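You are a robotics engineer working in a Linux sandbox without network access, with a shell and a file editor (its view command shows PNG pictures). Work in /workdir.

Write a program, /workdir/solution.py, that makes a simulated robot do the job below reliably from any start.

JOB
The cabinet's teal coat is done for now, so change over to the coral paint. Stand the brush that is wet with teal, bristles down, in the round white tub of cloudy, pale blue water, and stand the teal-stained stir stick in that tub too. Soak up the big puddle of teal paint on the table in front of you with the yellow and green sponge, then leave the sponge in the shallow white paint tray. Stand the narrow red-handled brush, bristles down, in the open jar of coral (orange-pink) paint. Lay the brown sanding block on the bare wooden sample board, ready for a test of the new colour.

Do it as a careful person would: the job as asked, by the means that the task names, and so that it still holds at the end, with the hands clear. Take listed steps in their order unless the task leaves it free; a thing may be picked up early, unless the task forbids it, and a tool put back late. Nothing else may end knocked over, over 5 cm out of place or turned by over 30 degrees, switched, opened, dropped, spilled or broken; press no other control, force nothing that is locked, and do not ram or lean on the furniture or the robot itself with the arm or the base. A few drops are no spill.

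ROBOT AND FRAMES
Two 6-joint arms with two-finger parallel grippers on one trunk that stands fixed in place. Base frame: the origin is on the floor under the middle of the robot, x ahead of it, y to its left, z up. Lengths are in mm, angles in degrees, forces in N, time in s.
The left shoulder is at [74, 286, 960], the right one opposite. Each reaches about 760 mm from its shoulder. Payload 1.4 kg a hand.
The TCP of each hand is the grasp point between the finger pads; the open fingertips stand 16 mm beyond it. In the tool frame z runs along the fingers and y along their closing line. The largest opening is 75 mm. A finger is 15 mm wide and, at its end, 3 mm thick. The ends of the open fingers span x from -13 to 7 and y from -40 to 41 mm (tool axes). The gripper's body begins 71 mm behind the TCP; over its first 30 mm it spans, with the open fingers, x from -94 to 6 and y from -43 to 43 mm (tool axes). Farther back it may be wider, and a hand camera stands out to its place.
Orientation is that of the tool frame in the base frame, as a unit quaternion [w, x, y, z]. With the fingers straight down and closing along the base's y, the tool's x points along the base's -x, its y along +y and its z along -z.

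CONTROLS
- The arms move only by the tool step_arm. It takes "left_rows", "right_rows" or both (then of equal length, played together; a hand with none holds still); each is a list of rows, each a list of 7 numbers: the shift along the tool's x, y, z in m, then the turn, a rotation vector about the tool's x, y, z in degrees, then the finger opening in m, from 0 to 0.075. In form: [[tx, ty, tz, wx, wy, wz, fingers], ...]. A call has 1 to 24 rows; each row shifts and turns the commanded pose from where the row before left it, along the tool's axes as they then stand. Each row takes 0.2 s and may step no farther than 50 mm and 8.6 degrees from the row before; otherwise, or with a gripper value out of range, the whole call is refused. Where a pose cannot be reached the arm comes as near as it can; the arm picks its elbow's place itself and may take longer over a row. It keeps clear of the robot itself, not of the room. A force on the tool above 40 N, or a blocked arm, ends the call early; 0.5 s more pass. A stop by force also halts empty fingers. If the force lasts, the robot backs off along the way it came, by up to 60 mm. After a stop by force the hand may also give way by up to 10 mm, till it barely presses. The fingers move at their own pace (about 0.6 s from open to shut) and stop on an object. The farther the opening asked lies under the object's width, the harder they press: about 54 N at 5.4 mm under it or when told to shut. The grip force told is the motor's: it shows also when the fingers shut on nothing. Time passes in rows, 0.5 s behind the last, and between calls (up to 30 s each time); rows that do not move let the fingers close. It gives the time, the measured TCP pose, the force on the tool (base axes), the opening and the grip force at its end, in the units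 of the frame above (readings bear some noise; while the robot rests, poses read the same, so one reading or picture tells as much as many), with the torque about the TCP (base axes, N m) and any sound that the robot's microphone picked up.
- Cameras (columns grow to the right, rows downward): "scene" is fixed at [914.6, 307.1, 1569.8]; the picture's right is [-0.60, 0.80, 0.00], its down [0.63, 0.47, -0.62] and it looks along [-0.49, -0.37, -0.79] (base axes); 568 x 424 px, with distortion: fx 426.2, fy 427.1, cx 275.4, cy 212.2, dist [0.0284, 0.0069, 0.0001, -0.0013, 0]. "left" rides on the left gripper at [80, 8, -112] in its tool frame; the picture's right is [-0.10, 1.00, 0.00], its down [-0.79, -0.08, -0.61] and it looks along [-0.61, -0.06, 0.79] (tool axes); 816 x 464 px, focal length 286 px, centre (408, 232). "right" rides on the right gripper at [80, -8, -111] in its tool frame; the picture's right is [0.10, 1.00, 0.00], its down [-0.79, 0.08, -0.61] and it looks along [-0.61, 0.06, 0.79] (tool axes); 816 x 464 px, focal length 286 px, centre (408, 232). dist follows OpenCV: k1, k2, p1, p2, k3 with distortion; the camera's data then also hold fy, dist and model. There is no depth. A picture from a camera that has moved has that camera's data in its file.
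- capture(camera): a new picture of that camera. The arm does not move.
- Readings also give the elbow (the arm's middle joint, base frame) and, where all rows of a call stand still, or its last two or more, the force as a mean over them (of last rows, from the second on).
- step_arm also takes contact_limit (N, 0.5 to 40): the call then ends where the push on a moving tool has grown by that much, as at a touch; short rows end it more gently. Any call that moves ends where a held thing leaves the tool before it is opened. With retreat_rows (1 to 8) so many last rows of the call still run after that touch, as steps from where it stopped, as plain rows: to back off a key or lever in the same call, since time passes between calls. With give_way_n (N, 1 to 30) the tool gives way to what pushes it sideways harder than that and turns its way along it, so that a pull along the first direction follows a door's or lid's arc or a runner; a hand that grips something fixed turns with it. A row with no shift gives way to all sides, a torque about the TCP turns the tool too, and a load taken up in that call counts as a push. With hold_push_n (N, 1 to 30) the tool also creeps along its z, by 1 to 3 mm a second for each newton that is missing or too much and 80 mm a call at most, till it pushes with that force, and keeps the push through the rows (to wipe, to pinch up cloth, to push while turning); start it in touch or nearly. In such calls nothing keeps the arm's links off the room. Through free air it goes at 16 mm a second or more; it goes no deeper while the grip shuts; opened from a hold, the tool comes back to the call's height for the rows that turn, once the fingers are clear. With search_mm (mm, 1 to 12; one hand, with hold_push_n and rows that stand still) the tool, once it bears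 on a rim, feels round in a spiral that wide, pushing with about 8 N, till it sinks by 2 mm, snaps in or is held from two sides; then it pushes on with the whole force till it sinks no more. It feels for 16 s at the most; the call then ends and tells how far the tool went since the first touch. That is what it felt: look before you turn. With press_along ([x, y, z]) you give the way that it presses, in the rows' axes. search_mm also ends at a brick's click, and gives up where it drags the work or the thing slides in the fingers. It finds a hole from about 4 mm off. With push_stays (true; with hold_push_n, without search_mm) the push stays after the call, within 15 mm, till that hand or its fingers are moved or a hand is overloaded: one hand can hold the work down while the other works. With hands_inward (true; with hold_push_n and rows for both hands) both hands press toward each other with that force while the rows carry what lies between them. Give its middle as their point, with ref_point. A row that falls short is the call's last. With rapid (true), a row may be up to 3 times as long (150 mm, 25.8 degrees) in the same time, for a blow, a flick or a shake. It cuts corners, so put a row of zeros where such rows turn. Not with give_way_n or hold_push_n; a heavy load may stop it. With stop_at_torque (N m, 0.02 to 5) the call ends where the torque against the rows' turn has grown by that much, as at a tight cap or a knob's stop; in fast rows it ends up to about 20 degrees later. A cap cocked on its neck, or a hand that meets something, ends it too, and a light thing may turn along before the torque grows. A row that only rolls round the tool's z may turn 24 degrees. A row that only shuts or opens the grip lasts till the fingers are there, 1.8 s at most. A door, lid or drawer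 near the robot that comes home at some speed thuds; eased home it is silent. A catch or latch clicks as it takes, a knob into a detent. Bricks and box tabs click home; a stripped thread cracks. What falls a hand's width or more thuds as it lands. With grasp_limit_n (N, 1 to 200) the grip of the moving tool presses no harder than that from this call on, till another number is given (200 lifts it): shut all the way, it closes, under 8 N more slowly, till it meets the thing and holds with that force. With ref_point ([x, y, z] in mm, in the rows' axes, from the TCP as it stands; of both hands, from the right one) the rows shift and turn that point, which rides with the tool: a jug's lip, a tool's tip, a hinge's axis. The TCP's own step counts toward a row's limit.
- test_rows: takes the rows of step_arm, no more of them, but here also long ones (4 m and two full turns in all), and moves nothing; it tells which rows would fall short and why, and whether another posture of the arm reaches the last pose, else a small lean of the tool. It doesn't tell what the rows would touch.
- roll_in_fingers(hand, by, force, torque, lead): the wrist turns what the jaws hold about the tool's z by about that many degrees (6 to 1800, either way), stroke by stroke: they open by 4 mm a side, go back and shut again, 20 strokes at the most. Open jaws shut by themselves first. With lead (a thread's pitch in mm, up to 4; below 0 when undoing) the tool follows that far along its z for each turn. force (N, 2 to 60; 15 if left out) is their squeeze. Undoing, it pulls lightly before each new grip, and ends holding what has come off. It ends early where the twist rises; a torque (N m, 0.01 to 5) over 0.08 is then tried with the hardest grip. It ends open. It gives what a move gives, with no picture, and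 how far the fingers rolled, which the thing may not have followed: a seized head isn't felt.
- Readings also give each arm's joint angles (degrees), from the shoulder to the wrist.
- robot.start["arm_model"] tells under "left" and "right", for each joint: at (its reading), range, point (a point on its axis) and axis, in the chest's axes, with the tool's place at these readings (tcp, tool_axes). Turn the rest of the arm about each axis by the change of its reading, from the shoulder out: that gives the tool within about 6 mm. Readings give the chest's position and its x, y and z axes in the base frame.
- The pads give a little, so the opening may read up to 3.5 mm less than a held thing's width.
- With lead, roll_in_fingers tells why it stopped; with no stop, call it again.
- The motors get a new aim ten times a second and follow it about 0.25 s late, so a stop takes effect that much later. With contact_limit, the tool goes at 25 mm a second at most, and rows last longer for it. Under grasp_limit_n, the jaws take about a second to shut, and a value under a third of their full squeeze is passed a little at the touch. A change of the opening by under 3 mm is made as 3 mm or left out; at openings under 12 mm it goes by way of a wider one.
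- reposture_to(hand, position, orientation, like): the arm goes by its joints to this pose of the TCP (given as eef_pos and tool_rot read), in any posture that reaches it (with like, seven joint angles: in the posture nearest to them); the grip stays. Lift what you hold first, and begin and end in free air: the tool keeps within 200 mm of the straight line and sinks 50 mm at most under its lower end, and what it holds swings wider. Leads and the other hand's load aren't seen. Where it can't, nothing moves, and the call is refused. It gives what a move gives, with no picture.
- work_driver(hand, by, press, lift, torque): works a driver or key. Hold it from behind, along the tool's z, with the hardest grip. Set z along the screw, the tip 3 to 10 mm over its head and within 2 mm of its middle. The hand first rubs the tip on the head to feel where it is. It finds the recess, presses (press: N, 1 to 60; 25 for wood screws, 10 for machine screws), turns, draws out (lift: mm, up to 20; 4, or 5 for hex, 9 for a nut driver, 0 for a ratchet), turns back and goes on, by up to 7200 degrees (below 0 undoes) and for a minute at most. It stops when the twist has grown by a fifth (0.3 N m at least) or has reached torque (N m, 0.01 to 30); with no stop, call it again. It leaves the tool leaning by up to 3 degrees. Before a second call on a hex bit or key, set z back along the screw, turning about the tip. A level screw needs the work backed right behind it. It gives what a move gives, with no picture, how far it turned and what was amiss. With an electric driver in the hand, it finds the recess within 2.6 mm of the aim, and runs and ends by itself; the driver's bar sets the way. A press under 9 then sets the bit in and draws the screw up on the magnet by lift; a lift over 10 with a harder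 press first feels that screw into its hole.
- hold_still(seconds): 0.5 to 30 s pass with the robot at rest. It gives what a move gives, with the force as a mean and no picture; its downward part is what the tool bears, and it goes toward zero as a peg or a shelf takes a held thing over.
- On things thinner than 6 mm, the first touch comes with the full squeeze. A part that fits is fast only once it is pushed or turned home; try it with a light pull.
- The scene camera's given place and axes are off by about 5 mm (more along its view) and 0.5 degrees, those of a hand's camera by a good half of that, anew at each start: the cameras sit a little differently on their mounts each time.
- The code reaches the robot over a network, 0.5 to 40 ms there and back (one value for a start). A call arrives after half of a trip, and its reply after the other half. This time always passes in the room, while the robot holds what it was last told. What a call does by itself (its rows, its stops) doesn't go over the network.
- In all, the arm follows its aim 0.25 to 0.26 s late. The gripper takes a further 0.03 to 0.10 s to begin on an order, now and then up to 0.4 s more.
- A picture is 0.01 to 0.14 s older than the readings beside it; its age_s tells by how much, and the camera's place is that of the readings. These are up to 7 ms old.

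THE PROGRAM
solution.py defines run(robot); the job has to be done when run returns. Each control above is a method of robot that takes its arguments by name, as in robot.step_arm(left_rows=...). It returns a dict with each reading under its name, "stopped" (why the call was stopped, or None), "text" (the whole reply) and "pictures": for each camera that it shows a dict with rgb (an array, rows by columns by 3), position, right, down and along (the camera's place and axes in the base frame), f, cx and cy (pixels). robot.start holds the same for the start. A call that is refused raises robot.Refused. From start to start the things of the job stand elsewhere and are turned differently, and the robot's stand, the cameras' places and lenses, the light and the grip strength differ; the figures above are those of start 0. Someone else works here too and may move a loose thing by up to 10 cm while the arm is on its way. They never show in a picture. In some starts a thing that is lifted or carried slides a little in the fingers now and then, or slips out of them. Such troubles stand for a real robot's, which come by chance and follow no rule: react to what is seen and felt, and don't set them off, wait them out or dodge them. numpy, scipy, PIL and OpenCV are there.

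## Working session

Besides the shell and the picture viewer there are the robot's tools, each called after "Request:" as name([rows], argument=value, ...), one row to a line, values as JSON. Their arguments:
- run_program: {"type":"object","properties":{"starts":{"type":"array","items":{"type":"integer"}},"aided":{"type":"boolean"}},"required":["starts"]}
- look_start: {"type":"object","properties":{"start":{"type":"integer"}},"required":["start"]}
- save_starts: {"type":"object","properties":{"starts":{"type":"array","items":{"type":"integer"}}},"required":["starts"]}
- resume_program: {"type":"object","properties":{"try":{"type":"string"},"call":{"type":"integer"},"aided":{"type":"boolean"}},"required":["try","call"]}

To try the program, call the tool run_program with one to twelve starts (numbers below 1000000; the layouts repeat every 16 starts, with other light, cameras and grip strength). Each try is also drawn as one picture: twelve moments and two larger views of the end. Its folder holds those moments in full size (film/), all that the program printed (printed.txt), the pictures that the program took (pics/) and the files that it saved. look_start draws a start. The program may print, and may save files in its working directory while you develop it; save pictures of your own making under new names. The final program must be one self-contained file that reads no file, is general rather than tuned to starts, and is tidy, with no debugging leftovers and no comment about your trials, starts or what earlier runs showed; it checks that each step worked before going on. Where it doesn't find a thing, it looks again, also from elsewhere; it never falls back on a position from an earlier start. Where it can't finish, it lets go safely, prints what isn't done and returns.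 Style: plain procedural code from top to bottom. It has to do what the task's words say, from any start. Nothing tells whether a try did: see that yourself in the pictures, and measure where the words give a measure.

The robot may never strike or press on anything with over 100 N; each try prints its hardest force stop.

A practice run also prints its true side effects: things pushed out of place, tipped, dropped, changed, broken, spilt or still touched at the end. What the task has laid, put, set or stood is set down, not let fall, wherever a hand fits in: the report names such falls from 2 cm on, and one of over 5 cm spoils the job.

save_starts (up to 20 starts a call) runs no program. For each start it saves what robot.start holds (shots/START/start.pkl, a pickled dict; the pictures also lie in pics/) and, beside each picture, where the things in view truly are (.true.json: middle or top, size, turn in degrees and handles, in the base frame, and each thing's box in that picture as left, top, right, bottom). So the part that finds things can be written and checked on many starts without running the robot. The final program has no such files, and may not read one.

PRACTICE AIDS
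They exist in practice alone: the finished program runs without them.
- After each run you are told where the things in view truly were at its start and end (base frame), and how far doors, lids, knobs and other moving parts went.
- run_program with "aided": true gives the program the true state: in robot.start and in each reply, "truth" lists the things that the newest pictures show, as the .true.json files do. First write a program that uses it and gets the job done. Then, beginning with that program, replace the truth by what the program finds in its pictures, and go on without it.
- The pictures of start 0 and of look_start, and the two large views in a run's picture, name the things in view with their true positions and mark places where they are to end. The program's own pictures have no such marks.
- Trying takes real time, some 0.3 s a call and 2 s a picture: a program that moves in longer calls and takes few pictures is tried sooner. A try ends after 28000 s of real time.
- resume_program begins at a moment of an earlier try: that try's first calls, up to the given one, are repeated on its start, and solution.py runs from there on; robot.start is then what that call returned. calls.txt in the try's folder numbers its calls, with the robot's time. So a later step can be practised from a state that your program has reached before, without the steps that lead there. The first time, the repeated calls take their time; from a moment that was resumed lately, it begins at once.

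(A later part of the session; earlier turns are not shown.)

```bash
cd /workdir; cat src/a_base.py src/b_models.py
```

```text
"""Change over from teal to coral paint.

Lengths are in mm and angles in degrees. A pose is a pair (position, rotation matrix).
Shape models of the things are fitted to the edges in every picture. The same fit keeps a
running estimate of the errors of the cameras and of the arms' joint readings.
"""
import itertools

import cv2
import numpy as np
from scipy.spatial.transform import Rotation

TABLE = 720.0
X, Y, Z = np.eye(3)
SIDE = {"left": 1.0, "right": -1.0}


# ---------------------------------------------------------------- geometry

def turn(axis, degrees):
    return cv2.Rodrigues(np.asarray(axis, float) * np.radians(degrees))[0]


def turn_vector(R):
    return np.degrees(Rotation.from_matrix(R).as_rotvec())


def unit(v):
    return v / np.maximum(np.linalg.norm(v, axis=-1, keepdims=True), 1e-9)


def heading(degrees):
    angle = np.radians(degrees)
    return np.stack([np.cos(angle), np.sin(angle), 0 * angle], -1)


def bearing(v):
    return np.degrees(np.arctan2(v[1], v[0]))


def chain(a, b):
    return a[0] + a[1] @ b[0], a[1] @ b[1]


def inverse(a):
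    return -a[1].T @ a[0], a[1].T


def carry(pose, points):
    return np.asarray(points, float) @ pose[1].T + pose[0]


def shifted(pose, by):
    return pose[0] + by, pose[1]


def nudged(pose, six):
    """The pose, shifted and turned along its own axes."""
    return chain(pose, (six[:3], turn(six[3:], 1.0)))


def apart(a, b):
    """Distance and angle between two poses."""
    return np.array([np.linalg.norm(a[0] - b[0]), np.linalg.norm(turn_vector(a[1].T @ b[1]))])


def between(a, b, share):
    return a[0] + share * (b[0] - a[0]), a[1] @ turn(turn_vector(a[1].T @ b[1]), share)


def lying(place):
    """The pose of a thing that lies flat at (x, y, yaw)."""
    return np.array([place[0], place[1], TABLE]), turn(Z, place[2])


# ---------------------------------------------------------------- the arms

# the elbow stays somewhat bent, since a straight arm is hard to steer
JOINT_LOW = np.array([-145.0, -88.0, -59.0, -88.0, -88.0, -118.0])
JOINT_HIGH = np.array([145.0, 118.0, 85.0, 88.0, 88.0, 118.0])
TOOL_AXES = np.array([[0.0, 0.0, 1.0], [0.0, 1.0, 0.0], [-1.0, 0.0, 0.0]])
WRIST_TO_TCP = np.array([44.0, 0.0, 166.3])


def other_hand(hand):
    return "left" if hand == "right" else "right"


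def arm_base(hand):
    return np.array([60.0, 300.0 * SIDE[hand], 960.0])


def arm_links(hand, q):
    """Shoulder, elbow, two wrist points and TCP, and the tool's rotation."""
    points, R = [arm_base(hand)], turn(Z, q[0])
    for pitch, link in zip((0.0, *q[1:4]), ([20, 0, 0], [0, 0, 264], [245, 0, 60], [74, 0, 0])):
        R = R @ turn(Y, pitch)
        points.append(points[-1] + R @ link)
    R = R @ turn(Z, q[4]) @ turn(X, q[5]) @ TOOL_AXES
    return np.array(points[1:] + [points[-1] + R @ WRIST_TO_TCP]), R


def forward(hand, q):
    points, R = arm_links(hand, q)
    return points[-1], R


def joints_for(hand, pose, least_elbow=-90.0):
    """The joint angles that give this tool pose, or come nearest to it where the arm is too short."""
    wrist = pose[0] - pose[1] @ WRIST_TO_TCP - arm_base(hand)
    swing = bearing(wrist)
    R = turn(Z, -swing) @ pose[1]
    yaw = np.degrees(np.arcsin(np.clip(R[1, 2], -1, 1)))
    pitch = bearing([R[0, 2], -R[2, 2]])
    rest = turn(Z, -yaw) @ turn(Y, -pitch) @ R @ TOOL_AXES.T
    out = np.hypot(*wrist[:2]) - 20 - 74 * np.cos(np.radians(pitch))
    up = wrist[2] + 74 * np.sin(np.radians(pitch))
    upper, fore, straight = 264.0, 252.24, -76.24
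    bend = np.degrees(np.arccos(np.clip((out**2 + up**2 - upper**2 - fore**2) / (2 * upper * fore), -1, 1)))
    elbow = max(straight + bend, least_elbow)
    shoulder = 90 - bearing([out, up]) - bearing(upper * X + fore * heading(elbow - straight))
    return np.array([swing, shoulder, elbow, pitch - shoulder - elbow, yaw, bearing(rest[1:, 1])])


def read_pose(reply, hand):
    w, x, y, z = reply[hand + "_tool_rot"]
    return np.array(reply[hand + "_eef_pos"], float), Rotation.from_quat([x, y, z, w]).as_matrix()


# ---------------------------------------------------------------- shapes and colours of the things

WET, STICK, SPONGE, NARROW, BLOCK = "teal brush", "stir stick", "sponge", "red brush", "sanding block"
TUB, TRAY, JAR, BOARD = "tub", "tray", "coral jar", "sample board"
TOP = "table"
LONG, ROUND = (WET, STICK, NARROW), (TUB, JAR)

# hue, its tolerance, least and greatest saturation, with the table taken as white
PALETTE = {"pine": (66, 17, 0.10, 0.40), "wood": (69, 15, 0.19, 0.75), "cork": (62, 11, 0.36, 1.1),
           "teal": (-144, 24, 0.27, 9.0), "water": (-150, 30, 0.07, 0.36), "green": (158, 24, 0.13, 9.0),
           "yellow": (82, 14, 0.45, 9.0), "red": (32, 11, 0.22, 9.0), "coral": (47, 11, 0.22, 1.1)}


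def rounded(length, width, radius):
    """A rectangle with round corners, anticlockwise."""
    corners = ((1, 1), (-1, 1), (-1, -1), (1, -1))
    return np.array([np.multiply(sign, (length / 2 - radius, width / 2 - radius)) + radius * heading(a)[:2]
                     for k, sign in enumerate(corners) for a in np.linspace(90 * k, 90 * k + 90, 10)])


def circle(radius):
    return rounded(2 * radius, 2 * radius, radius)


def mirrored(*profile):
    """An outline from pairs of (place along the thing, half width), anticlockwise."""
    half = np.array(profile, float)
    return np.vstack([half * [1, -1], half[::-1]])


# length, width, height; x runs toward the bristles or the painted end
SIZE = {WET: (228, 42, 14), SPONGE: (92, 62, 32), BLOCK: (110, 62, 30), BOARD: (180, 100, 14), NARROW: (228, 22, 11),
        TUB: (114, 114, 100), JAR: (78, 78, 68), TRAY: (142, 126, 20), STICK: (200, 18, 4)}
# colour, outline, and the heights of its lower and its upper edge; the long things are rounded between the two
PIECES = {
    WET: [("pine", mirrored((-114, 1), (-111, 5), (-105, 8.5), (-95, 11.5), (-80, 13.2), (-70, 13.5), (-50, 12),
                            (-30, 9.5), (-15, 8), (-5, 8.5), (2, 11.5), (8, 16), (14, 18), (32, 18)), 1.5, 13),
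          ("wood", mirrored((64, 17.5), (85, 19)), 3, 12.5), ("teal", mirrored((85, 19), (112, 20.5)), 4, 12)],
    NARROW: [("red", mirrored((-114, 1), (-111, 4.5), (-100, 7.5), (-80, 9.2), (-70, 9.2), (-50, 8), (-30, 7),
                              (-15, 7.3), (0, 8.6), (31, 9)), 1, 10.5),
             ("wood", mirrored((64, 9.3), (113, 11.5)), 2.5, 9.5)],
    STICK: [("wood", mirrored((-100, 9), (40, 9)), 0, 4), ("teal", mirrored((40, 9), (100, 9)), 0, 4)],
    SPONGE: [("green", rounded(94, 64, 7), None, 30), ("yellow", rounded(94, 64, 7), 2, None)],
    BLOCK: [("cork", rounded(109, 61, 4), 3, 27)],
    BOARD: [("wood", rounded(180, 100, 1), 1.5, 14)],
    TRAY: [("white", rounded(142, 126, 13), 17, 19)],
    TUB: [("rim", circle(57), 100, 100), ("water", circle(51), None, 66)],
    JAR: [("coral", circle(37.5), None, 67), ("coral", circle(38), 2, None)]}
THINGS = list(SIZE)
STEPS = {WET: TUB, STICK: TUB, SPONGE: TRAY, NARROW: JAR, BLOCK: BOARD}
# the height at which things lie on each support
SUPPORT = {TOP: 0.0, TRAY: 3.0, BOARD: 14.0}
# inner radius at the floor and at the rim, and height of the floor
VESSEL = {TUB: (46.0, 54.0, 3.0), JAR: (34.0, 34.0, 4.0)}
YAW_RANGE = {WET: 360, STICK: 360, NARROW: 360, SPONGE: 180, BLOCK: 180, BOARD: 180, TRAY: 180, TUB: 1, JAR: 1}


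def outline_samples(name):
    """Points round each piece: place, outward normal, the two heights, and colour."""
    rows, colours = [], []
    for colour, outline, near, far in PIECES[name]:
        loop = np.vstack([outline, outline[:1]])
        way = np.r_[0, np.cumsum(np.linalg.norm(np.diff(loop, axis=0), axis=1))]
        at = np.arange(2.5, way[-1] - 1, 4.5)
        before, point, after = (np.c_[np.interp(at + d, way, loop[:, 0]), np.interp(at + d, way, loop[:, 1])]
                                for d in (-1, 0, 1))
        for p, t in zip(point, unit(after - before)):
            joint = name in LONG and abs(t[1]) > 0.9 and abs(p[0]) < 95
            heights = (far, far) if joint else (near, far)
            rows.append([*p, t[1], -t[0], *(np.nan if h is None else h for h in heights)])
            colours.append(colour)
    return np.array(rows), np.array(colours)


OUTLINES = {name: outline_samples(name) for name in THINGS}


def middle_of(name, pose):
    return carry(pose, SIZE[name][2] / 2 * Z)


def tip_of(name, pose):
    return carry(pose, [SIZE[name][0] / 2, 0, SIZE[name][2] / 2])


def leaning(name, tip, angles):
    """The pose, or poses, of a long thing that stands on its tip; the angles are direction, lean and spin."""
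    R = Rotation.from_euler("ZYX", np.add(angles, [0, 90, 0]), degrees=True).as_matrix()
    return tip - R @ [SIZE[name][0] / 2, 0, SIZE[name][2] / 2], R


def distance_to(name, pose, points):
    """How far the points are from a thing; tub, jar and tray count as their walls."""
    length, width, height = SIZE[name]
    local = (points - pose[0]) @ pose[1]
    if name in ROUND:
        aside = np.hypot(local[:, 0], local[:, 1]) - length / 2
    else:
        if name == WET:
            width = np.interp(local[:, 0], (-5, 14), (27, width))
        beyond = np.c_[np.abs(local[:, 0]) - length / 2, np.abs(local[:, 1]) - width / 2]
        aside = np.linalg.norm(np.maximum(beyond, 0), axis=1) + np.minimum(beyond.max(1), 0)
    if name in (*ROUND, TRAY):
        aside = np.abs(aside + 3) - 3
    over = np.abs(local[:, 2] - height / 2) - height / 2
    return np.hypot(np.maximum(aside, 0), np.maximum(over, 0)) + np.minimum(np.maximum(aside, over), 0)
```

```bash
cd /workdir; cat src/c_vision.py
```

```text
# ---------------------------------------------------------------- pictures

def given_camera(picture):
    axes = np.array([picture["right"], picture["down"], picture["along"]], float).T
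    return np.array(picture["position"], float), Rotation.from_matrix(axes).as_matrix()


def project(view, camera, points):
    local = (points - camera[0]) @ camera[1]
    u = np.clip(local[..., :2] / np.maximum(local[..., 2:], 1e-3), -3, 3)
    if view["dist"].any():
        k1, k2, p1, p2, k3 = view["dist"]
        x, y = u[..., 0], u[..., 1]
        r = np.minimum(x * x + y * y, 1.2)
        gain = 1 + r * (k1 + r * (k2 + r * k3))
        u = np.stack([x * gain + 2 * p1 * x * y + p2 * (r + 2 * x * x),
                      y * gain + p1 * (r + 2 * y * y) + 2 * p2 * x * y], -1)
    return u * view["focal"] + view["centre"]


def sample(image, pixels):
    """The image's values at these pixels, zero outside it; bytes stand for 0 to 1."""
    grid = pixels.reshape(-1, pixels.shape[-2], 2).astype(np.float32)
    values = cv2.remap(image, grid, None, cv2.INTER_LINEAR).reshape(pixels.shape[:-1] + image.shape[2:])
    return values / np.float32(255) if image.dtype == np.uint8 else values


def table_grid(xs, ys, height=0.0):
    return np.dstack([*np.meshgrid(xs, ys), np.full((len(ys), len(xs)), TABLE + height)])


def ramp(value, at, width):
    return np.clip((value - at) / width + 0.5, 0, 1)


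def prepare(picture, camera):
    """Balances the picture on the grey table and works out its colour maps."""
    view = {"focal": np.array([picture["f"], picture.get("fy", picture["f"])]),
            "centre": np.array([picture["cx"], picture["cy"]]) - 0.5,
            "dist": np.array(picture.get("dist", np.zeros(5)), float)}
    rgb = cv2.GaussianBlur(np.asarray(picture["rgb"], np.float32), (0, 0), 0.7)
    grey = sample(rgb, project(view, camera, table_grid(np.arange(340, 860, 7), np.arange(-460, 460, 7))))
    grey = grey[grey.min(-1) > 90]
    if len(grey) < 100:
        grey = rgb[rgb.min(-1) >= np.median(rgb.min(-1))]
    white = np.ones(3)
    for limit in (0.25, 0.12, 0.06):
        tint = np.ptp(grey / white, axis=1) / (grey / white).mean(1)
        white = np.median(grey[tint <= max(limit, np.percentile(tint, 20))], axis=0)
    r, g, b = cv2.split(rgb / white.astype(np.float32))
    light = (r + g + b) / 3
    view["levels"] = np.dstack([light, 0.866 * (r - g), (r + g) / 2 - b])
    hue = np.degrees(np.arctan2(view["levels"][..., 2], view["levels"][..., 1]))
    strength = np.hypot(view["levels"][..., 1], view["levels"][..., 2]) / (light + 0.02)
    burnt = ramp(rgb[..., 0], 250, 6)
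    for colour, (middle, tolerance, least, most) in PALETTE.items():
        off = (hue - middle + 180) % 360 - 180
        off = np.maximum(-off, off - 14 * burnt)
        view[colour] = np.uint8(255 * ramp(-off, -tolerance, 8) * ramp(strength, least, 0.06)
                                * ramp(-strength, -most, 0.1) * ramp(light, 0.16, 0.08))
    redder_than_wood = np.maximum(ramp(view["levels"][..., 1] / (light + 0.02), 0.19, 0.04), burnt)
    view["cork"] = np.uint8(view["cork"] * (0.4 + 0.6 * redder_than_wood))
    view["grey"] = np.uint8(255 * ramp(-strength, -0.11, 0.06))
    view["open"] = np.uint8(255 * (light > 0.14))
    return view


def blank(view, camera, balls):
    """Marks these balls (x, y, z, radius) as blocking the view."""
    depths = (balls[:, :3] - camera[0]) @ camera[1][:, 2]
    for pixel, radius, depth in zip(project(view, camera, balls[:, :3]), balls[:, 3], depths):
        if depth > 40:
            cv2.circle(view["open"], pixel.astype(int).tolist(), int(radius * view["focal"][0] / depth), 0, -1)


# ---------------------------------------------------------------- coarse search

CELL = 3.0


def layers(name):
    """What a thing looks like from above: colour map, height, weight, outline, band, and rim around it."""
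    if name == TRAY:
        return [("bright", 18, 1.0, PIECES[TRAY][0][1], 6, 1), ("grey", 10, 0.4, PIECES[TRAY][0][1], 99, None)]
    if name == TUB:
        return [("edge", 100, 0.8, circle(58), 5, 4), ("water", 72, 0.6, circle(48), 99, 12),
                ("grey", 100, 0.2, circle(56), 8, None)]
    if name == JAR:
        return [("coral", 62, 1.0, circle(35), 99, 14), ("coral", 30, 0.5, circle(38), 99, 22)]
    if name == SPONGE:
        return [("green", 29, 1.0, PIECES[SPONGE][0][1], 99, 3)]
    rim = 2 + SIZE[name][2] / 3
    found = [(colour, (near + far) / 2, 1.0 if k else 2.0, outline, 99, rim)
             for k, (colour, outline, near, far) in enumerate(PIECES[name])]
    if name in (WET, NARROW):
        found.append(("grey", 9, 0.5, mirrored((36, 6), (60, 6)), 99, None))
    return found


def template(name):
    """A stack of correlation kernels, one for each layer, in pixels of 1 mm."""
    half = int(np.hypot(*SIZE[name][:2]) / 2 + 30)
    kernels, total = [], sum(layer[2] for layer in layers(name))
    for _, _, weight, outline, band, rim in layers(name):
        mask = cv2.fillPoly(np.zeros((2 * half + 1,) * 2, np.uint8), [np.int32(np.round(outline + half))], 1)
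        inside = (mask > 0) & (cv2.distanceTransform(mask, cv2.DIST_L2, 5) <= band)
        kernel = inside / inside.sum()
        if rim is not None:
            away = cv2.distanceTransform(1 - mask, cv2.DIST_L2, 5)
            around = (away > rim) & (away <= rim + 7)
            kernel = kernel - around / around.sum()
        kernels.append(cv2.blur(np.float32(kernel * weight / total * CELL**2), (3, 3)))
    return np.dstack(kernels)


def from_above(view, camera, colour, grid):
    pixels = project(view, camera, grid)
    if colour not in ("bright", "edge"):
        return sample(view[colour], pixels)
    light = np.log(sample(view["levels"], pixels)[..., 0] + 0.05)
    usable = cv2.erode(sample(view["open"], pixels), np.ones((3, 3)))
    if colour == "edge":
        return np.minimum(cv2.morphologyEx(light, cv2.MORPH_GRADIENT, np.ones((3, 3))) / 0.2, 1) * usable
    return np.clip((light - cv2.medianBlur(cv2.GaussianBlur(light, (0, 0), 2.5), 5)) / 0.12, -0.6, 0.6) * usable


def lying_suspects(view, camera, name, region):
    """The best poses, as (score, pose), for a thing that lies flat within the region (x0, x1, y0, y1)."""
    stack, span, found = template(name), YAW_RANGE[name], []
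    half, yaws = len(stack) // 2, np.arange(0, span, 4.0 if span == 360 else 7.5)
    cells = int(half / CELL)
    xs, ys = (np.arange(low - cells * CELL, high + cells * CELL, CELL) for low, high in (region[:2], region[2:]))
    maps = np.float32(np.dstack([from_above(view, camera, colour, table_grid(xs, ys, level))
                                 for colour, level, *_ in layers(name)]))
    scores = np.zeros((len(yaws), len(ys) - 2 * cells, len(xs) - 2 * cells), np.float32)
    for k, yaw in enumerate(yaws):
        R = turn(Z, yaw)[:2, :2] / CELL
        turned = cv2.warpAffine(stack, np.c_[R, cells - R @ [half, half]], (2 * cells + 1,) * 2)
        scores[k] = cv2.matchTemplate(maps, turned, cv2.TM_CCORR)
    for _ in range(6 if name in (TRAY, STICK, BLOCK) else 3):
        k, row, column = np.unravel_index(scores.argmax(), scores.shape)
        found.append((scores.max(), lying([region[0] + column * CELL, region[2] + row * CELL, yaws[k]])))
        alike = np.abs((yaws - yaws[k] + span / 2) % span - span / 2) < 35
        scores[alike, max(row - 8, 0):row + 9, max(column - 8, 0):column + 9] = -9
    return found


def likeliest(shots, name, trials, above):
    """Those of the trial poses, as (score, pose), at which a long thing's colours show best above that height."""
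    rows, colours = (a[::2] for a in OUTLINES[name])
    matches, counts = np.zeros((2, len(trials[0])))
    for colour, part in itertools.product(sorted(set(colours)), np.array_split(np.arange(len(matches)), 4)):
        edge = rows[colours == colour]
        inner, outer = (trials[0][part, None] + np.c_[edge[:, :2] + out * edge[:, 2:4], edge[:, 4:].mean(1)]
                        @ trials[1][part].transpose(0, 2, 1) for out in (-min(SIZE[name][1] / 4, 6), 7))
        for view, camera in shots:
            pixels, image = project(view, camera, inner), cv2.GaussianBlur(view[colour], (0, 0), 1.0)
            counted = (inner[..., 2] > above) & (sample(view["open"], pixels) > 0.5)
            contrast = sample(image, pixels) - 0.5 * sample(image, project(view, camera, outer))
            matches[part] += (np.maximum(contrast, 0) * counted).sum(1)
            counts[part] += counted.sum(1)
    scores, found = matches / (0.6 * counts + 0.15 * len(rows) * len(shots)), []
    ends = trials[0] - trials[1][:, :, 0] * SIZE[name][0] / 2
    for _ in range(4):
        k = scores.argmax()
        found.append((scores[k], (trials[0][k], trials[1][k])))
        scores[np.linalg.norm(ends - ends[k], axis=1) < 14] = 0
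    return found


# ---------------------------------------------------------------- fitting shapes to edges

def silhouette(name, pose, camera):
    """A thing's visible edge points and their normals in its own frame, and their colours."""
    rows, colours = OUTLINES[name]
    eye = pose[1].T @ (camera[0] - pose[0])
    outward = np.c_[rows[:, 2:4], np.zeros(len(rows))]
    if name in LONG:
        points, radii = np.c_[rows[:, :2], rows[:, 4:].mean(1)], (rows[:, 5:] - rows[:, 4:5]) / 2
        sight = (eye - points) * np.where(eye[2] > points[:, 2:], 1, -1)
        normals = unit(sight[:, 2:] * outward - np.outer((sight * outward).sum(1) * radii[:, 0].astype(bool), Z))
        return points + radii * (normals - outward), normals, colours
    facing = (unit(eye[:2] - rows[:, :2]) * rows[:, 2:4]).sum(1)
    heights = np.where((facing > 0) == (eye[2] > 0), rows[:, 4], rows[:, 5])
    keep = np.isfinite(heights)
    if name in ROUND:
        at_rim = rows[:, :2] + (eye[:2] - rows[:, :2]) * ((SIZE[name][2] - heights) / (eye[2] - heights))[:, None]
        keep &= (np.abs(facing) > 0.4) | (colours == "rim")
        keep &= (np.linalg.norm(at_rim, axis=1) < 52) | (colours != "water")
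    return np.c_[rows[:, :2], heights][keep], outward[keep], colours[keep]


def hidden(points, camera, poses, name):
    """Which points lie behind one of the other things, or in line with a handle that might be taken for them."""
    covered = np.zeros(len(points), bool)
    for other, pose in poses.items():
        if other not in (name, TRAY) and (other not in LONG or pose[0][2] > TABLE + 20):
            length, width, height = np.minimum(SIZE[other], (300, 28 if other in LONG else 300, 300))
            local, eye = carry(inverse(pose), points), carry(inverse(pose), camera[0])
            for level in np.linspace(0.25, 1, 4) * height:
                share = (level - local[:, 2]) / (eye[2] - local[:, 2] + 1e-6)
                cut = (local + share[:, None] * (eye - local))[:, :2] / [length / 2 + 2, width / 2 + 2]
                within = np.linalg.norm(cut, ord=2 if YAW_RANGE[other] == 1 else np.inf, axis=1) < 1
                covered |= within & (share > (-1 if name in LONG and other in LONG else 0)) & (share < 1)
    return covered


def find_edges(view, camera, name, poses, reach):
    """Searches across a thing's outline for its edges.

    Gives the points (own frame), their normals in the picture, where along these the edges
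    lie, which edges were found, and which points are in plain view."""
    pose = poses[name]
    points, normals, colours = silhouette(name, pose, camera)
    pixels, along, outward = (project(view, camera, carry(pose, p))
                              for p in (points, points + np.cross(Z, normals), points + normals))
    across = unit((along - pixels)[:, ::-1] * [1, -1])
    across *= np.sign(((outward - pixels) * across).sum(1))[:, None]
    steps = np.arange(-reach - 1.5, reach + 1.6, 0.5)
    line = pixels[:, None] + steps[None, :, None] * across[:, None]
    levels = sample(view["levels"], line)
    tint = np.array([heading(PALETTE[c][0])[:2] if c in PALETTE else (0, 0) for c in colours])
    plain = np.isin(colours, ("white", "rim"))
    signal = np.where(plain[:, None], levels[..., 0], (levels[..., 1:] * tint[:, None]).sum(-1))
    signal[colours == "cork"] /= 0.3 + 0.7 * levels[colours == "cork", :, 0]
    drop = (signal[:, :-4] - signal[:, 4:]) / np.clip(levels[..., 0].max(1, keepdims=True) / 0.8, 0.5, 1)
    drop[colours == "rim"] = np.abs(drop[colours == "rim"])
    for colour in set(colours) & set(PALETTE):
        drop[colours == colour] *= 0.3 + 0.7 * sample(view[colour], line[colours == colour])[:, :-4]
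    clear = sample(view["open"], line) > 0.99
    drop *= clear[:, :-4] & clear[:, 4:]
    peak = (np.minimum(drop, 0.1 + 0.3 * drop) * np.exp(-0.7 * (steps[2:-2] / (reach + 0.5))**2)).argmax(1)
    k, i = np.clip(peak, 1, drop.shape[1] - 2), np.arange(len(points))
    bend = np.minimum(drop[i, k - 1] - 2 * drop[i, k] + drop[i, k + 1], -1e-6)
    offset = steps[k + 2] + np.clip(0.25 * (drop[i, k - 1] - drop[i, k + 1]) / bend, -0.75, 0.75)
    middle = len(steps) // 2
    visible = clear[:, middle - 3] & clear[:, middle + 3] & ~hidden(carry(pose, points), camera, poses, name)
    if name in LONG:
        visible &= np.abs(unit(carry(inverse(pose), camera[0]) - points)[:, 0]) < 0.92
    if name == TUB and WET in poses and (np.abs(tip_of(WET, poses[WET]) - pose[0]) < (55, 55, 66)).all():
        visible &= colours != "water"
    found = visible & (peak == k) & (drop[i, k] > np.where(colours == "water", 0.025, 0.035))
    return points, across, (pixels * across).sum(1) + offset, found, visible


def agreement(shots, name, poses):
    """The share of the visible outline that lies on edges, and how much of it the shots show in all."""
    agreeing, seen, share = 0, 0, 0
    for view, camera in shots:
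        distance = np.linalg.norm(poses[name][0] - camera[0])
        slack = max(1.3, (2.8 if name == TUB else 1.8) * view["focal"][0] / distance)
        points, across, edges, found, visible = find_edges(view, camera, name, poses, np.ceil(slack) + 2)
        off = np.abs(edges - (project(view, camera, carry(poses[name], points)) * across).sum(1))
        agreeing, seen, share = agreeing + (found & (off < slack)).sum(), seen + visible.sum(), share + visible.mean()
    return agreeing / max(seen, 12), share


def fit(arrange, names, mean, spread, free, reaches, start=None):
    """Fits parameters with a Gaussian prior to the edges of the named things. Gives the new mean and covariance.

    arrange(parameters) gives the shots, as (view, camera), and the poses of the things; only the parameters listed
    in free act on them. Each round has one reach for each shot: how many pixels away an edge may be."""
    now, result = np.array(mean if start is None else start, float), spread
    for reach in reaches:
        shots, poses = arrange(now)
        pairs = list(itertools.product(range(len(shots)), names))
        edges = [find_edges(*shots[k], name, poses, reach[k]) for k, name in pairs]
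        across, target, found = (np.concatenate([e[part] for e in edges]) for part in (1, 2, 3))
        slack = np.concatenate([np.full(len(e[0]), max(reach[k] / 3, 1)) for (k, _), e in zip(pairs, edges)])

        def predicted(parameters):
            eyes, placed = arrange(parameters)
            pixels = [project(*eyes[k], carry(placed[name], e[0])) for (k, name), e in zip(pairs, edges)]
            return (np.vstack(pixels) * across).sum(1)

        here, slope = predicted(now), np.zeros((len(target), len(now)))
        for k in free:
            slope[:, k] = (predicted(now + 0.01 * (np.arange(len(now)) == k)) - here) / 0.01
        residual, step = target - here + slope @ (now - mean), now - mean
        for softness in (2.0, 1.0, 0.7, 0.7):
            weight = found / (1 + ((residual - slope @ step) / (softness * slack))**2) / 2.0**2
            result = np.linalg.solve(np.eye(len(now)) + spread @ (slope.T * weight) @ slope, spread)
            step = result @ (slope.T @ (weight * residual))
        now = mean + step
    return now, (result + result.T) / 2


def fit_alone(shots, name, pose, others, deviations):
    """Fits one thing, starting at the pose. Gives agreement, visible share and pose."""
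    def arrange(six):
        return shots, {**others, name: nudged(pose, six)}

    scales = [view["focal"][0] / np.linalg.norm(pose[0] - camera[0]) for view, camera in shots]
    reaches = np.clip(np.round(np.outer((11, 7, 4, 2), scales)), 2, 24)
    six, _ = fit(arrange, [name], np.zeros(6), np.diag(deviations**2), np.flatnonzero(deviations), reaches)
    return *agreement(shots, name, arrange(six)[1]), nudged(pose, six)


# ---------------------------------------------------------------- following a thing between the fingers

def texture(view, blur):
    """The details of a picture at one scale, much the same in any light."""
    light = view["levels"][..., :1] + 0.05
    image = np.dstack([0.5 * np.log(light), view["levels"][..., 1:] / light])
    return np.tanh((cv2.GaussianBlur(image, (0, 0), blur) - cv2.GaussianBlur(image, (0, 0), 3 * blur)) / 0.08)


def face_points(name, eye):
    """Points on the top of a thing, and on the end of it that faces the eye."""
    (length, width, height), edge = SIZE[name], OUTLINES[name][0]
    edge = edge[edge[:, 1] > 0]
    edge = edge[np.argsort(edge[:, 0])]
    along = np.arange(1 - length / 2, length / 2, 1.5)
    if name in LONG:
        half = np.interp(along, edge[:, 0], edge[:, 1])
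        return np.vstack([np.c_[along, share * half, np.full(len(along), height * (1 - share**2 / 3))]
                          for share in np.linspace(-0.95, 0.95, 9)])
    profile = [(x, height) for x in along] + [(np.sign(eye[0]) * length / 2, z) for z in np.arange(0, height, 1.0)]
    return np.array([(x, y, z) for x, z in profile for y in np.linspace(-0.35, 0.35, 9) * width])


def slid(points, slides):
    """The points, shifted along the tool's x and z and swung about its y, for each of the slides."""
    R = Rotation.from_rotvec(np.outer(np.radians(slides[:, 2]), Y)).as_matrix()
    return (points + (np.outer(slides[:, 0], X) + np.outer(slides[:, 1], Z))[:, None]) @ R.transpose(0, 2, 1)


def track(first_view, view, camera, points, last, random):
    """The slide that best carries the first picture's texture at these points to the new one, and how well it does."""
    pixels = project(view, camera, points)
    inside = (pixels[:, 1] > 6) & (pixels[:, 1] < 318)
    points, pixels = points[inside], pixels[inside]
    scales = [(sample(texture(first_view, blur), pixels), texture(view, blur), stride)
              for blur, stride in ((5, 7), (3, 4), (2, 2), (1.3, 2), (1.3, 2))]
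    best = (-1, last)
    for deviations, count in (((1.5, 1.5, 1.5), 300), ((7, 5, 6), 1800), ((10, 7, 16), 1800)):
        centre, spread = last, np.diag(np.square(deviations))
        for before, image, stride in scales:
            slides = np.vstack([last, random.multivariate_normal(centre, spread, count)])
            now = sample(image, project(view, camera, slid(points[::stride], slides))).reshape(len(slides), -1)
            before = before[::stride].ravel()
            scores = now @ before / np.sqrt(np.maximum((now**2).sum(1), 0.5 * before @ before) * (before @ before))
            scores -= 0.03 * np.log1p((((slides - last) / [4, 3, 4])**2).sum(1))
            elite = slides[np.argsort(-scores)[:20]]
            centre, spread, count = elite[0], np.cov(elite.T) + 0.1 * np.eye(3), 400
        best = max(best, (scores.max(), centre), key=lambda option: option[0])
        if best[0] > 0.7:
            break
    return best
```

```bash
cd /workdir; cat src/d_world.py
```

```text
# ---------------------------------------------------------------- the running estimate

PARTS = {"scene": [8, 8, 8, 0.5, 0.5, 0.5], **{name: [0] * 6 for name in THINGS}}
for _hand in SIDE:
    PARTS[_hand, "offsets"] = [1.0, 2.0, 1.5, 2.5, 2.0, 2.5]
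    PARTS[_hand, "play"] = [0.15, 0.2, 0.25, 0.3, 0.3, 0.3]
    PARTS[_hand, "sag"] = [0.7, 0.7, 0.7]
    PARTS[_hand, "mount"] = [0.8, 0.8, 0.8, 0.35, 0.35, 0.35]
ENDS = np.cumsum([len(deviations) for deviations in PARTS.values()])
SLOT = {part: np.arange(end - len(PARTS[part]), end) for part, end in zip(PARTS, ENDS)}
# how loosely a thing's pose is known at first, along its own axes
FLAT = np.array([12.0, 12.0, 0.0, 0.0, 0.0, 8.0])
STANDING = np.array([2.5, 4.0, 3.0, 20.0, 2.5, 4.0])
PROPPED = np.array([12.0, 12.0, 4.0, 6.0, 3.0, 8.0])
IN_HAND = np.array([2.5, 0.7, 2.0, 2.0, 1.5, 1.5])
# the outline of one wide open finger in the tool frame, as the hand's camera sees it
FINGER = np.array([[-30, 37.5, -22], [-14.5, 37.5, 0.5], [-7.5, 37.5, 9], [-1, 37.5, 13], [3.5, 37.8, 13],
                   [3.6, 40.3, 16], [4, 42.2, 11], [4, 43.2, 5.5], [4, 45.7, -7], [4, 51, -21], [4, 57, -35]])


def new_world(robot):
    start = robot.start
    world = {"robot": robot, "reply": start, "random": np.random.default_rng(1), "mean": np.zeros(ENDS[-1]),
             "spread": np.diag(np.concatenate(list(PARTS.values())) ** 2.0), "anchor": {}, "where": {},
             "scene": given_camera(start["pictures"]["scene"]), "shots": [], "puddle": np.zeros((0, 3)),
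             "soaked": False, "wipes": 0, "lifted": set(), "laid": set(), "snags": []}
    for hand in SIDE:
        mount = chain(inverse(read_pose(start, hand)), given_camera(start["pictures"][hand]))
        world[hand] = {"aim": read_pose(start, hand), "grip": 75.0, "lead": np.zeros(6),
                       "mount": mount_from_fingers(start["pictures"][hand], mount)}
    return world


def mount_from_fingers(picture, mount):
    """The camera's pose on the hand, shifted until the open fingers appear where they should."""
    view = prepare(picture, given_camera(picture))
    points, normals = [], []
    for side in (1, -1):
        line = np.vstack([np.linspace(a, b, int(np.linalg.norm(b - a) / 2) + 2) for a, b in zip(FINGER, FINGER[1:])])
        line = line * [1, side, 1]
        pixels = project(view, mount, line)
        points.append(line)
        normals.append(unit(np.gradient(pixels, axis=0)[:, ::-1]) * [side, -side])
    points, normals = np.vstack(points), np.vstack(normals)
    bright = np.minimum(view["levels"][..., 0] + np.hypot(view["levels"][..., 1], view["levels"][..., 2]), 0.7)
    shift = np.zeros(3)
    for step, gap in ((2.0, 3.5), (0.7, 2.0), (0.25, 1.5)):
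        trials = shift + step * np.array(list(itertools.product(range(-4, 5), repeat=3)))
        pixels = project(view, mount, points - trials[:, None])
        contrast = (sample(bright, pixels + gap * normals) - sample(bright, pixels - gap * normals)).mean(1)
        shift = trials[(contrast - 0.0004 * (trials**2).sum(1)).argmax()]
    return shifted(mount, shift)


def fade(world, part, keep, deviations):
    """Keeps only a share of what is known about one part, and adds new doubt."""
    slot = SLOT[part]
    world["mean"][slot] *= keep
    world["spread"][slot, :] *= keep
    world["spread"][:, slot] *= keep
    world["spread"][slot, slot] += np.square(deviations)


def looseness(name, where, pose):
    on_table = PROPPED if where == TOP and pose[0][2] > TABLE + 1 else FLAT
    return (IN_HAND if where in SIDE else STANDING if where in ROUND else on_table) * [1, 1, 1, 1, 1, name not in ROUND]


def note(world, name, where, pose):
    """Notes a thing at this pose: on the table, in or on another thing, or in a hand."""
    world["where"][name], world["anchor"][name] = where, chain(inverse(frame_of(world, where)), pose)
    fade(world, name, 0.0, looseness(name, where, pose))


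def forget(world, name):
    world["where"].pop(name, None)


def held_by(world, hand):
    return next((name for name, where in world["where"].items() if where == hand), None)


def joint_errors(hand, q, state):
    """How far the joints truly are from their readings q."""
    points, _ = arm_links(hand, q)
    out = (points - points[0]) @ heading(q[0])
    levers = [(out[1] + 2 * out[3]) / 1000 - 0.9, (out[3] - out[1]) / 250 - 1.0, (out[4] - out[2]) / 200 - 0.4]
    return state[SLOT[hand, "offsets"]] + state[SLOT[hand, "play"]] + np.r_[0, state[SLOT[hand, "sag"]] * levers, 0, 0]


def true_joints(world, hand, state=None):
    q = joints_for(hand, read_pose(world["reply"], hand))
    return q + joint_errors(hand, q, world["mean"] if state is None else state)


def true_tool(world, hand, state=None):
    return forward(hand, true_joints(world, hand, state))


def camera_pose(world, source, state):
    if source == "scene":
        return nudged(world["scene"], state[SLOT["scene"]])
    return nudged(chain(true_tool(world, source, state), world[source]["mount"]), state[SLOT[source, "mount"]])


def slots_of(*owners):
    return np.concatenate([SLOT[part] for part in PARTS if part in owners or part[0] in owners])


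def frame_of(world, where, state=None):
    """The frame that a thing moves along with: that of its hand, of its vessel, or of the base."""
    if where in SIDE:
        return true_tool(world, where, state)
    return anchored(world, where, state) if where in ROUND else (np.zeros(3), np.eye(3))


def anchored(world, name, state=None):
    """A thing's pose in the frame that it moves along with."""
    return nudged(world["anchor"][name], (world["mean"] if state is None else state)[SLOT[name]])


def pose_of(world, name, state=None):
    return chain(frame_of(world, world["where"][name], state), anchored(world, name, state))


def all_poses(world, state=None):
    return {name: pose_of(world, name, state) for name in world["where"]}


def rough_alignment(world, view, source, names):
    """A state, drawn from the estimate's spread, at which the things' colours fall where they should."""
    mean, slots = world["mean"], slots_of(source)
    camera, inner, outer, colours = camera_pose(world, source, mean), [], [], []
    for name in names:
        pose = pose_of(world, name)
        points, normals, tints = (a[::2] for a in silhouette(name, pose, camera))
        inner.append(carry(pose, points - min(SIZE[name][1] / 3.5, 8) * normals))
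        outer.append(carry(pose, points + 8 * normals))
        colours.append(tints)
    points, colours = np.array([np.vstack(inner), np.vstack(outer)]), np.concatenate(colours)
    pixels = project(view, camera, points)
    slope = np.array([project(view, camera_pose(world, source, mean + 0.01 * (np.arange(len(mean)) == k)), points)
                      - pixels for k in slots]) / 0.01
    near = (np.abs(pixels - view["centre"]).max(0) < view["centre"] + 40).all(1)
    prior = world["spread"][np.ix_(slots, slots)]
    centre, spread, stiffness = np.zeros(len(slots)), 1.5 * prior, np.linalg.inv(prior)
    for blur in (4.0, 3.0, 2.0, 1.5):
        draws = centre + world["random"].normal(size=(1200, len(slots))) @ np.linalg.cholesky(spread).T
        score = -0.15 * ((draws @ stiffness) * draws).sum(1)
        for colour in sorted(set(colours[near]) & set(PALETTE)):
            pick = near & (colours == colour)
            values = sample(cv2.GaussianBlur(view[colour], (0, 0), blur),
                            pixels[:, pick] + np.tensordot(draws, slope[:, :, pick], 1))
            score += np.maximum(values[:, 0] - values[:, 1], 0).sum(1)
        best = draws[np.argsort(-score)[:40]]
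        centre, spread = best.mean(0), 1.3 * np.cov(best.T) + 0.002 * prior
    return mean + world["spread"][:, slots] @ stiffness @ centre


# ---------------------------------------------------------------- looking

WORK_AREA = (230, 880, -560, 500)
# corners of one shut finger and of the gripper's body, in the tool frame
FINGER_HULL = np.array([[4, 0, 17], [4, 4, 17], [4, 9, -7], [4, 28, -55], [4, 28, -71], [4, 0, -71], [-8, 0, 10],
                        [-30, 0, -22], [-94, 0, -66], [-94, 14, -66]])
BODY_HULL = np.array(list(itertools.product((8, -94), (-46, 46), (-65, -95))))


def view_of(world, source, picture):
    """The prepared picture, with the arms blanked out."""
    camera = camera_pose(world, source, world["mean"])
    view = prepare(picture, camera)
    for hand in set(SIDE) - {source}:
        blank(view, camera, arm_balls(hand, true_joints(world, hand), world["reply"][hand + "_opening"]))
    if source == "scene":
        view["open"] *= (view["levels"][..., 0] > 0.3) | (np.abs(view["levels"][..., 1:]).sum(-1) > 0.14)
    else:
        finger = FINGER_HULL + world["reply"][source + "_opening"] / 2 * Y
        for corners in (finger, finger * [1, -1, 1], BODY_HULL):
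            hull = cv2.convexHull(np.int32(project(view, world[source]["mount"], corners)))
            cv2.polylines(cv2.fillConvexPoly(view["open"], hull, 0), [hull], True, 0, 5)
    return view


def overlap(name, pose, others):
    """The share of a thing's axis that lies within the other things."""
    axis = carry(pose, np.outer(np.linspace(-0.48, 0.48, 33) * SIZE[name][0], X) + 2 * Z)
    return np.mean(np.any([distance_to(other, at, axis) < 0 for other, at in others.items()] or [False], 0))


def best_suspect(shots, name, suspects, others, deviations):
    """The pose of the suspect that fits the edges best, or None if none is convincing."""
    best, best_pose = 0.95, None
    for score, pose in suspects:
        agree, visible, pose = fit_alone(shots, name, pose, others, deviations)
        total = score + agree - overlap(name, pose, others)
        if score > 0.3 and agree > 0.45 and visible > 0.3 and total > best:
            best, best_pose = total, pose
    return best_pose


def propped(name, pose, eye, others):
    """The lowest pose that looks the same from the eye as this flat one, and rests on the other things."""
    ends = carry(pose, np.outer([-0.5, 0.5], X) * SIZE[name][0])
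    for rises in sorted(itertools.product(np.arange(0, 60, 3.5), repeat=2), key=lambda two: sum(two) + max(two) / 9):
        tail, tip = ends + (eye - ends) * np.c_[list(rises)] / (eye[2] - TABLE)
        raised = (tail + tip) / 2, turn(Z, bearing(tip - tail)) @ turn(Y, np.degrees(np.arcsin(unit(tail - tip)[2])))
        if not overlap(name, raised, others):
            return raised
    return pose


def support_under(name, pose, poses):
    """What a thing that lies at this pose rests on."""
    for support in (TRAY, BOARD):
        if name in STEPS and support in poses:
            if (np.abs(carry(inverse(poses[support]), pose[0])[:2]) < np.array(SIZE[support][:2]) / 2 - 28).all():
                return support
    return TOP


def search(world, shot, poses, name, anywhere):
    """Searches for a lying thing, round its noted place or all over the table. Gives its pose, or None."""
    region = WORK_AREA if anywhere else np.repeat(poses[name][0][:2], 2) + [-135, 135, -135, 135]
    others = {other: pose for other, pose in poses.items() if other != name}
    neighbours = {other: pose for other, pose in others.items() if other != world["where"].get(name)}
    suspects = [(score - 0.6 * overlap(name, pose, neighbours), pose)
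                for score, pose in lying_suspects(*shot, name, region)]
    if name in world["lifted"]:
        suspects = [(score, propped(name, pose, shot[1][0], others)) for score, pose in suspects if score > 0.3]
    if not anywhere:
        suspects.append((max([0.3] + [score for score, _ in suspects]) + 0.15, poses[name]))
    return best_suspect([shot], name, suspects, others, 0.8 * FLAT * [1, 1, 1, 1, 1, name not in ROUND])


def standing_trials(world, name, vessel):
    """Random poses of a long thing that stands in the vessel and leans on its rim; brushes lean right across."""
    floor_radius, rim_radius, floor = VESSEL[vessel]
    tip_side, rim_side, out, rise, spin = world["random"].random((5, 12000 if name == STICK else 30000))
    tips = floor_radius * np.sqrt(out)[:, None] * heading(360 * tip_side) + np.outer(floor + 20 * rise**2, Z)
    ways = unit((rim_radius - 6) * heading(360 * rim_side) + SIZE[vessel][2] * Z - tips)
    leans = np.degrees(np.arccos(ways[:, 2]))
    keep = (leans > (8 if name == STICK else 39)) & (leans < 52)
    return leaning(name, tips[keep] + anchored(world, vessel)[0], np.c_[bearing(ways.T), leans, 180 * spin][keep])


def search_standing(world, name):
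    """Searches the recent shots for a thing in its vessel, and notes its pose. True if they show it."""
    vessel, others = STEPS[name], {other: pose for other, pose in all_poses(world).items() if other != name}
    shots = [({**view, "open": view["open"].copy()}, camera) for view, camera in world["shots"]]
    if name == STICK and world["where"].get(WET) == vessel:
        for shot in shots:
            blank(*shot, thing_balls(WET, others[WET]) + [0, 0, 0, 5])
    suspects = likeliest(shots, name, standing_trials(world, name, vessel), TABLE + SIZE[vessel][2])
    pose = best_suspect(shots, name, suspects, others, STANDING)
    if pose is not None:
        note(world, name, vessel, pose)
    return pose is not None


def follow_hold(world, hand, view):
    """Notes how far the held thing has slid and swung between the fingers, as far as the picture shows it."""
    arm, name = world[hand], held_by(world, hand)
    first_view, first_hold = arm.setdefault("imprint", (view, world["anchor"][name]))
    camera = nudged(arm["mount"], world["mean"][SLOT[hand, "mount"]])
    points = carry(first_hold, face_points(name, carry(inverse(first_hold), camera[0])))
    score, slide = track(first_view, view, camera, points, arm["slide"], world["random"])
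    change, swing = np.linalg.norm(slide - arm["slide"]), turn(Y, slide[2])
    if score > min(0.25 + change / 50, 0.5):
        fade(world, name, 1.0, IN_HAND * min(change / 10, 2))
        arm["slide"], world["anchor"][name] = slide, chain((swing @ [slide[0], 0, slide[1]], swing), first_hold)


def look(world, source, wanted=(), anywhere=False, picture=None):
    """Updates the estimate from one picture. Gives the names of the things that it shows at their noted places.

    It searches for wanted things that it doesn't show there; the scene camera also for others that have moved."""
    if picture is None:
        picture = world["robot"].capture(camera=source)["pictures"][source]
    view, where = view_of(world, source, picture), world["where"]
    if source in SIDE and held_by(world, source):
        follow_hold(world, source, view)

    def arrange(state):
        return [(view, camera_pose(world, source, state))], all_poses(world, state)

    def fitted(names, start, reaches):
        free = [k for k in slots_of(source, *names, *set(SIDE) & {where[name] for name in names})
                if world["spread"][k, k]]
        return fit(arrange, names, world["mean"], world["spread"], free, np.c_[reaches], start)

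    def graded(state, least_agreement, least_visible):
        shots, poses = arrange(state)
        grades = {name: agreement(shots, name, poses) for name in poses if where[name] not in (source, *ROUND)}
        return {name: agree for name, (agree, visible) in grades.items()
                if agree >= least_agreement and visible > least_visible}

    flat = [name for name in where if where[name] in SUPPORT]
    state = rough_alignment(world, view, source, flat) if flat else world["mean"].copy()
    names = list(graded(state, 0, 0.1))
    if names:
        state = fitted(names, state, [6, 4, 3, 2])[0]
    grades, plain = graded(state, 0, 0.15), graded(state, 0, 0.4) if source == "scene" else {}
    for name in THINGS:
        roaming = name in wanted and (anywhere or name not in where)
        # a long thing that was moved lengthways still fits in part
        doubtful = grades.get(name, 0) < (0.8 if name in LONG and name in wanted else 0.45)
        if doubtful and (roaming or name in (*wanted, *plain) and where[name] in SUPPORT):
            shots, poses = arrange(state)
            pose = search(world, shots[0], poses, name, roaming)
            if pose is not None and (grades.get(name, 0) < 0.45 or apart(pose, poses[name])[0] > 8):
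                note(world, name, support_under(name, pose, poses), pose)
                state[SLOT[name]] = 0
                world["shots"] = [] if name in ROUND else world["shots"]
    names = list(graded(state, 0.35, 0.1))
    if names:
        world["mean"], world["spread"] = fitted(names, state, [3, 2])
    world["shots"] = world["shots"][-4:] + arrange(world["mean"])[0]
    standing = {name for name in wanted if where.get(name) in ROUND and search_standing(world, name)}
    return standing | set(graded(world["mean"], 0.45, 0.15))
```

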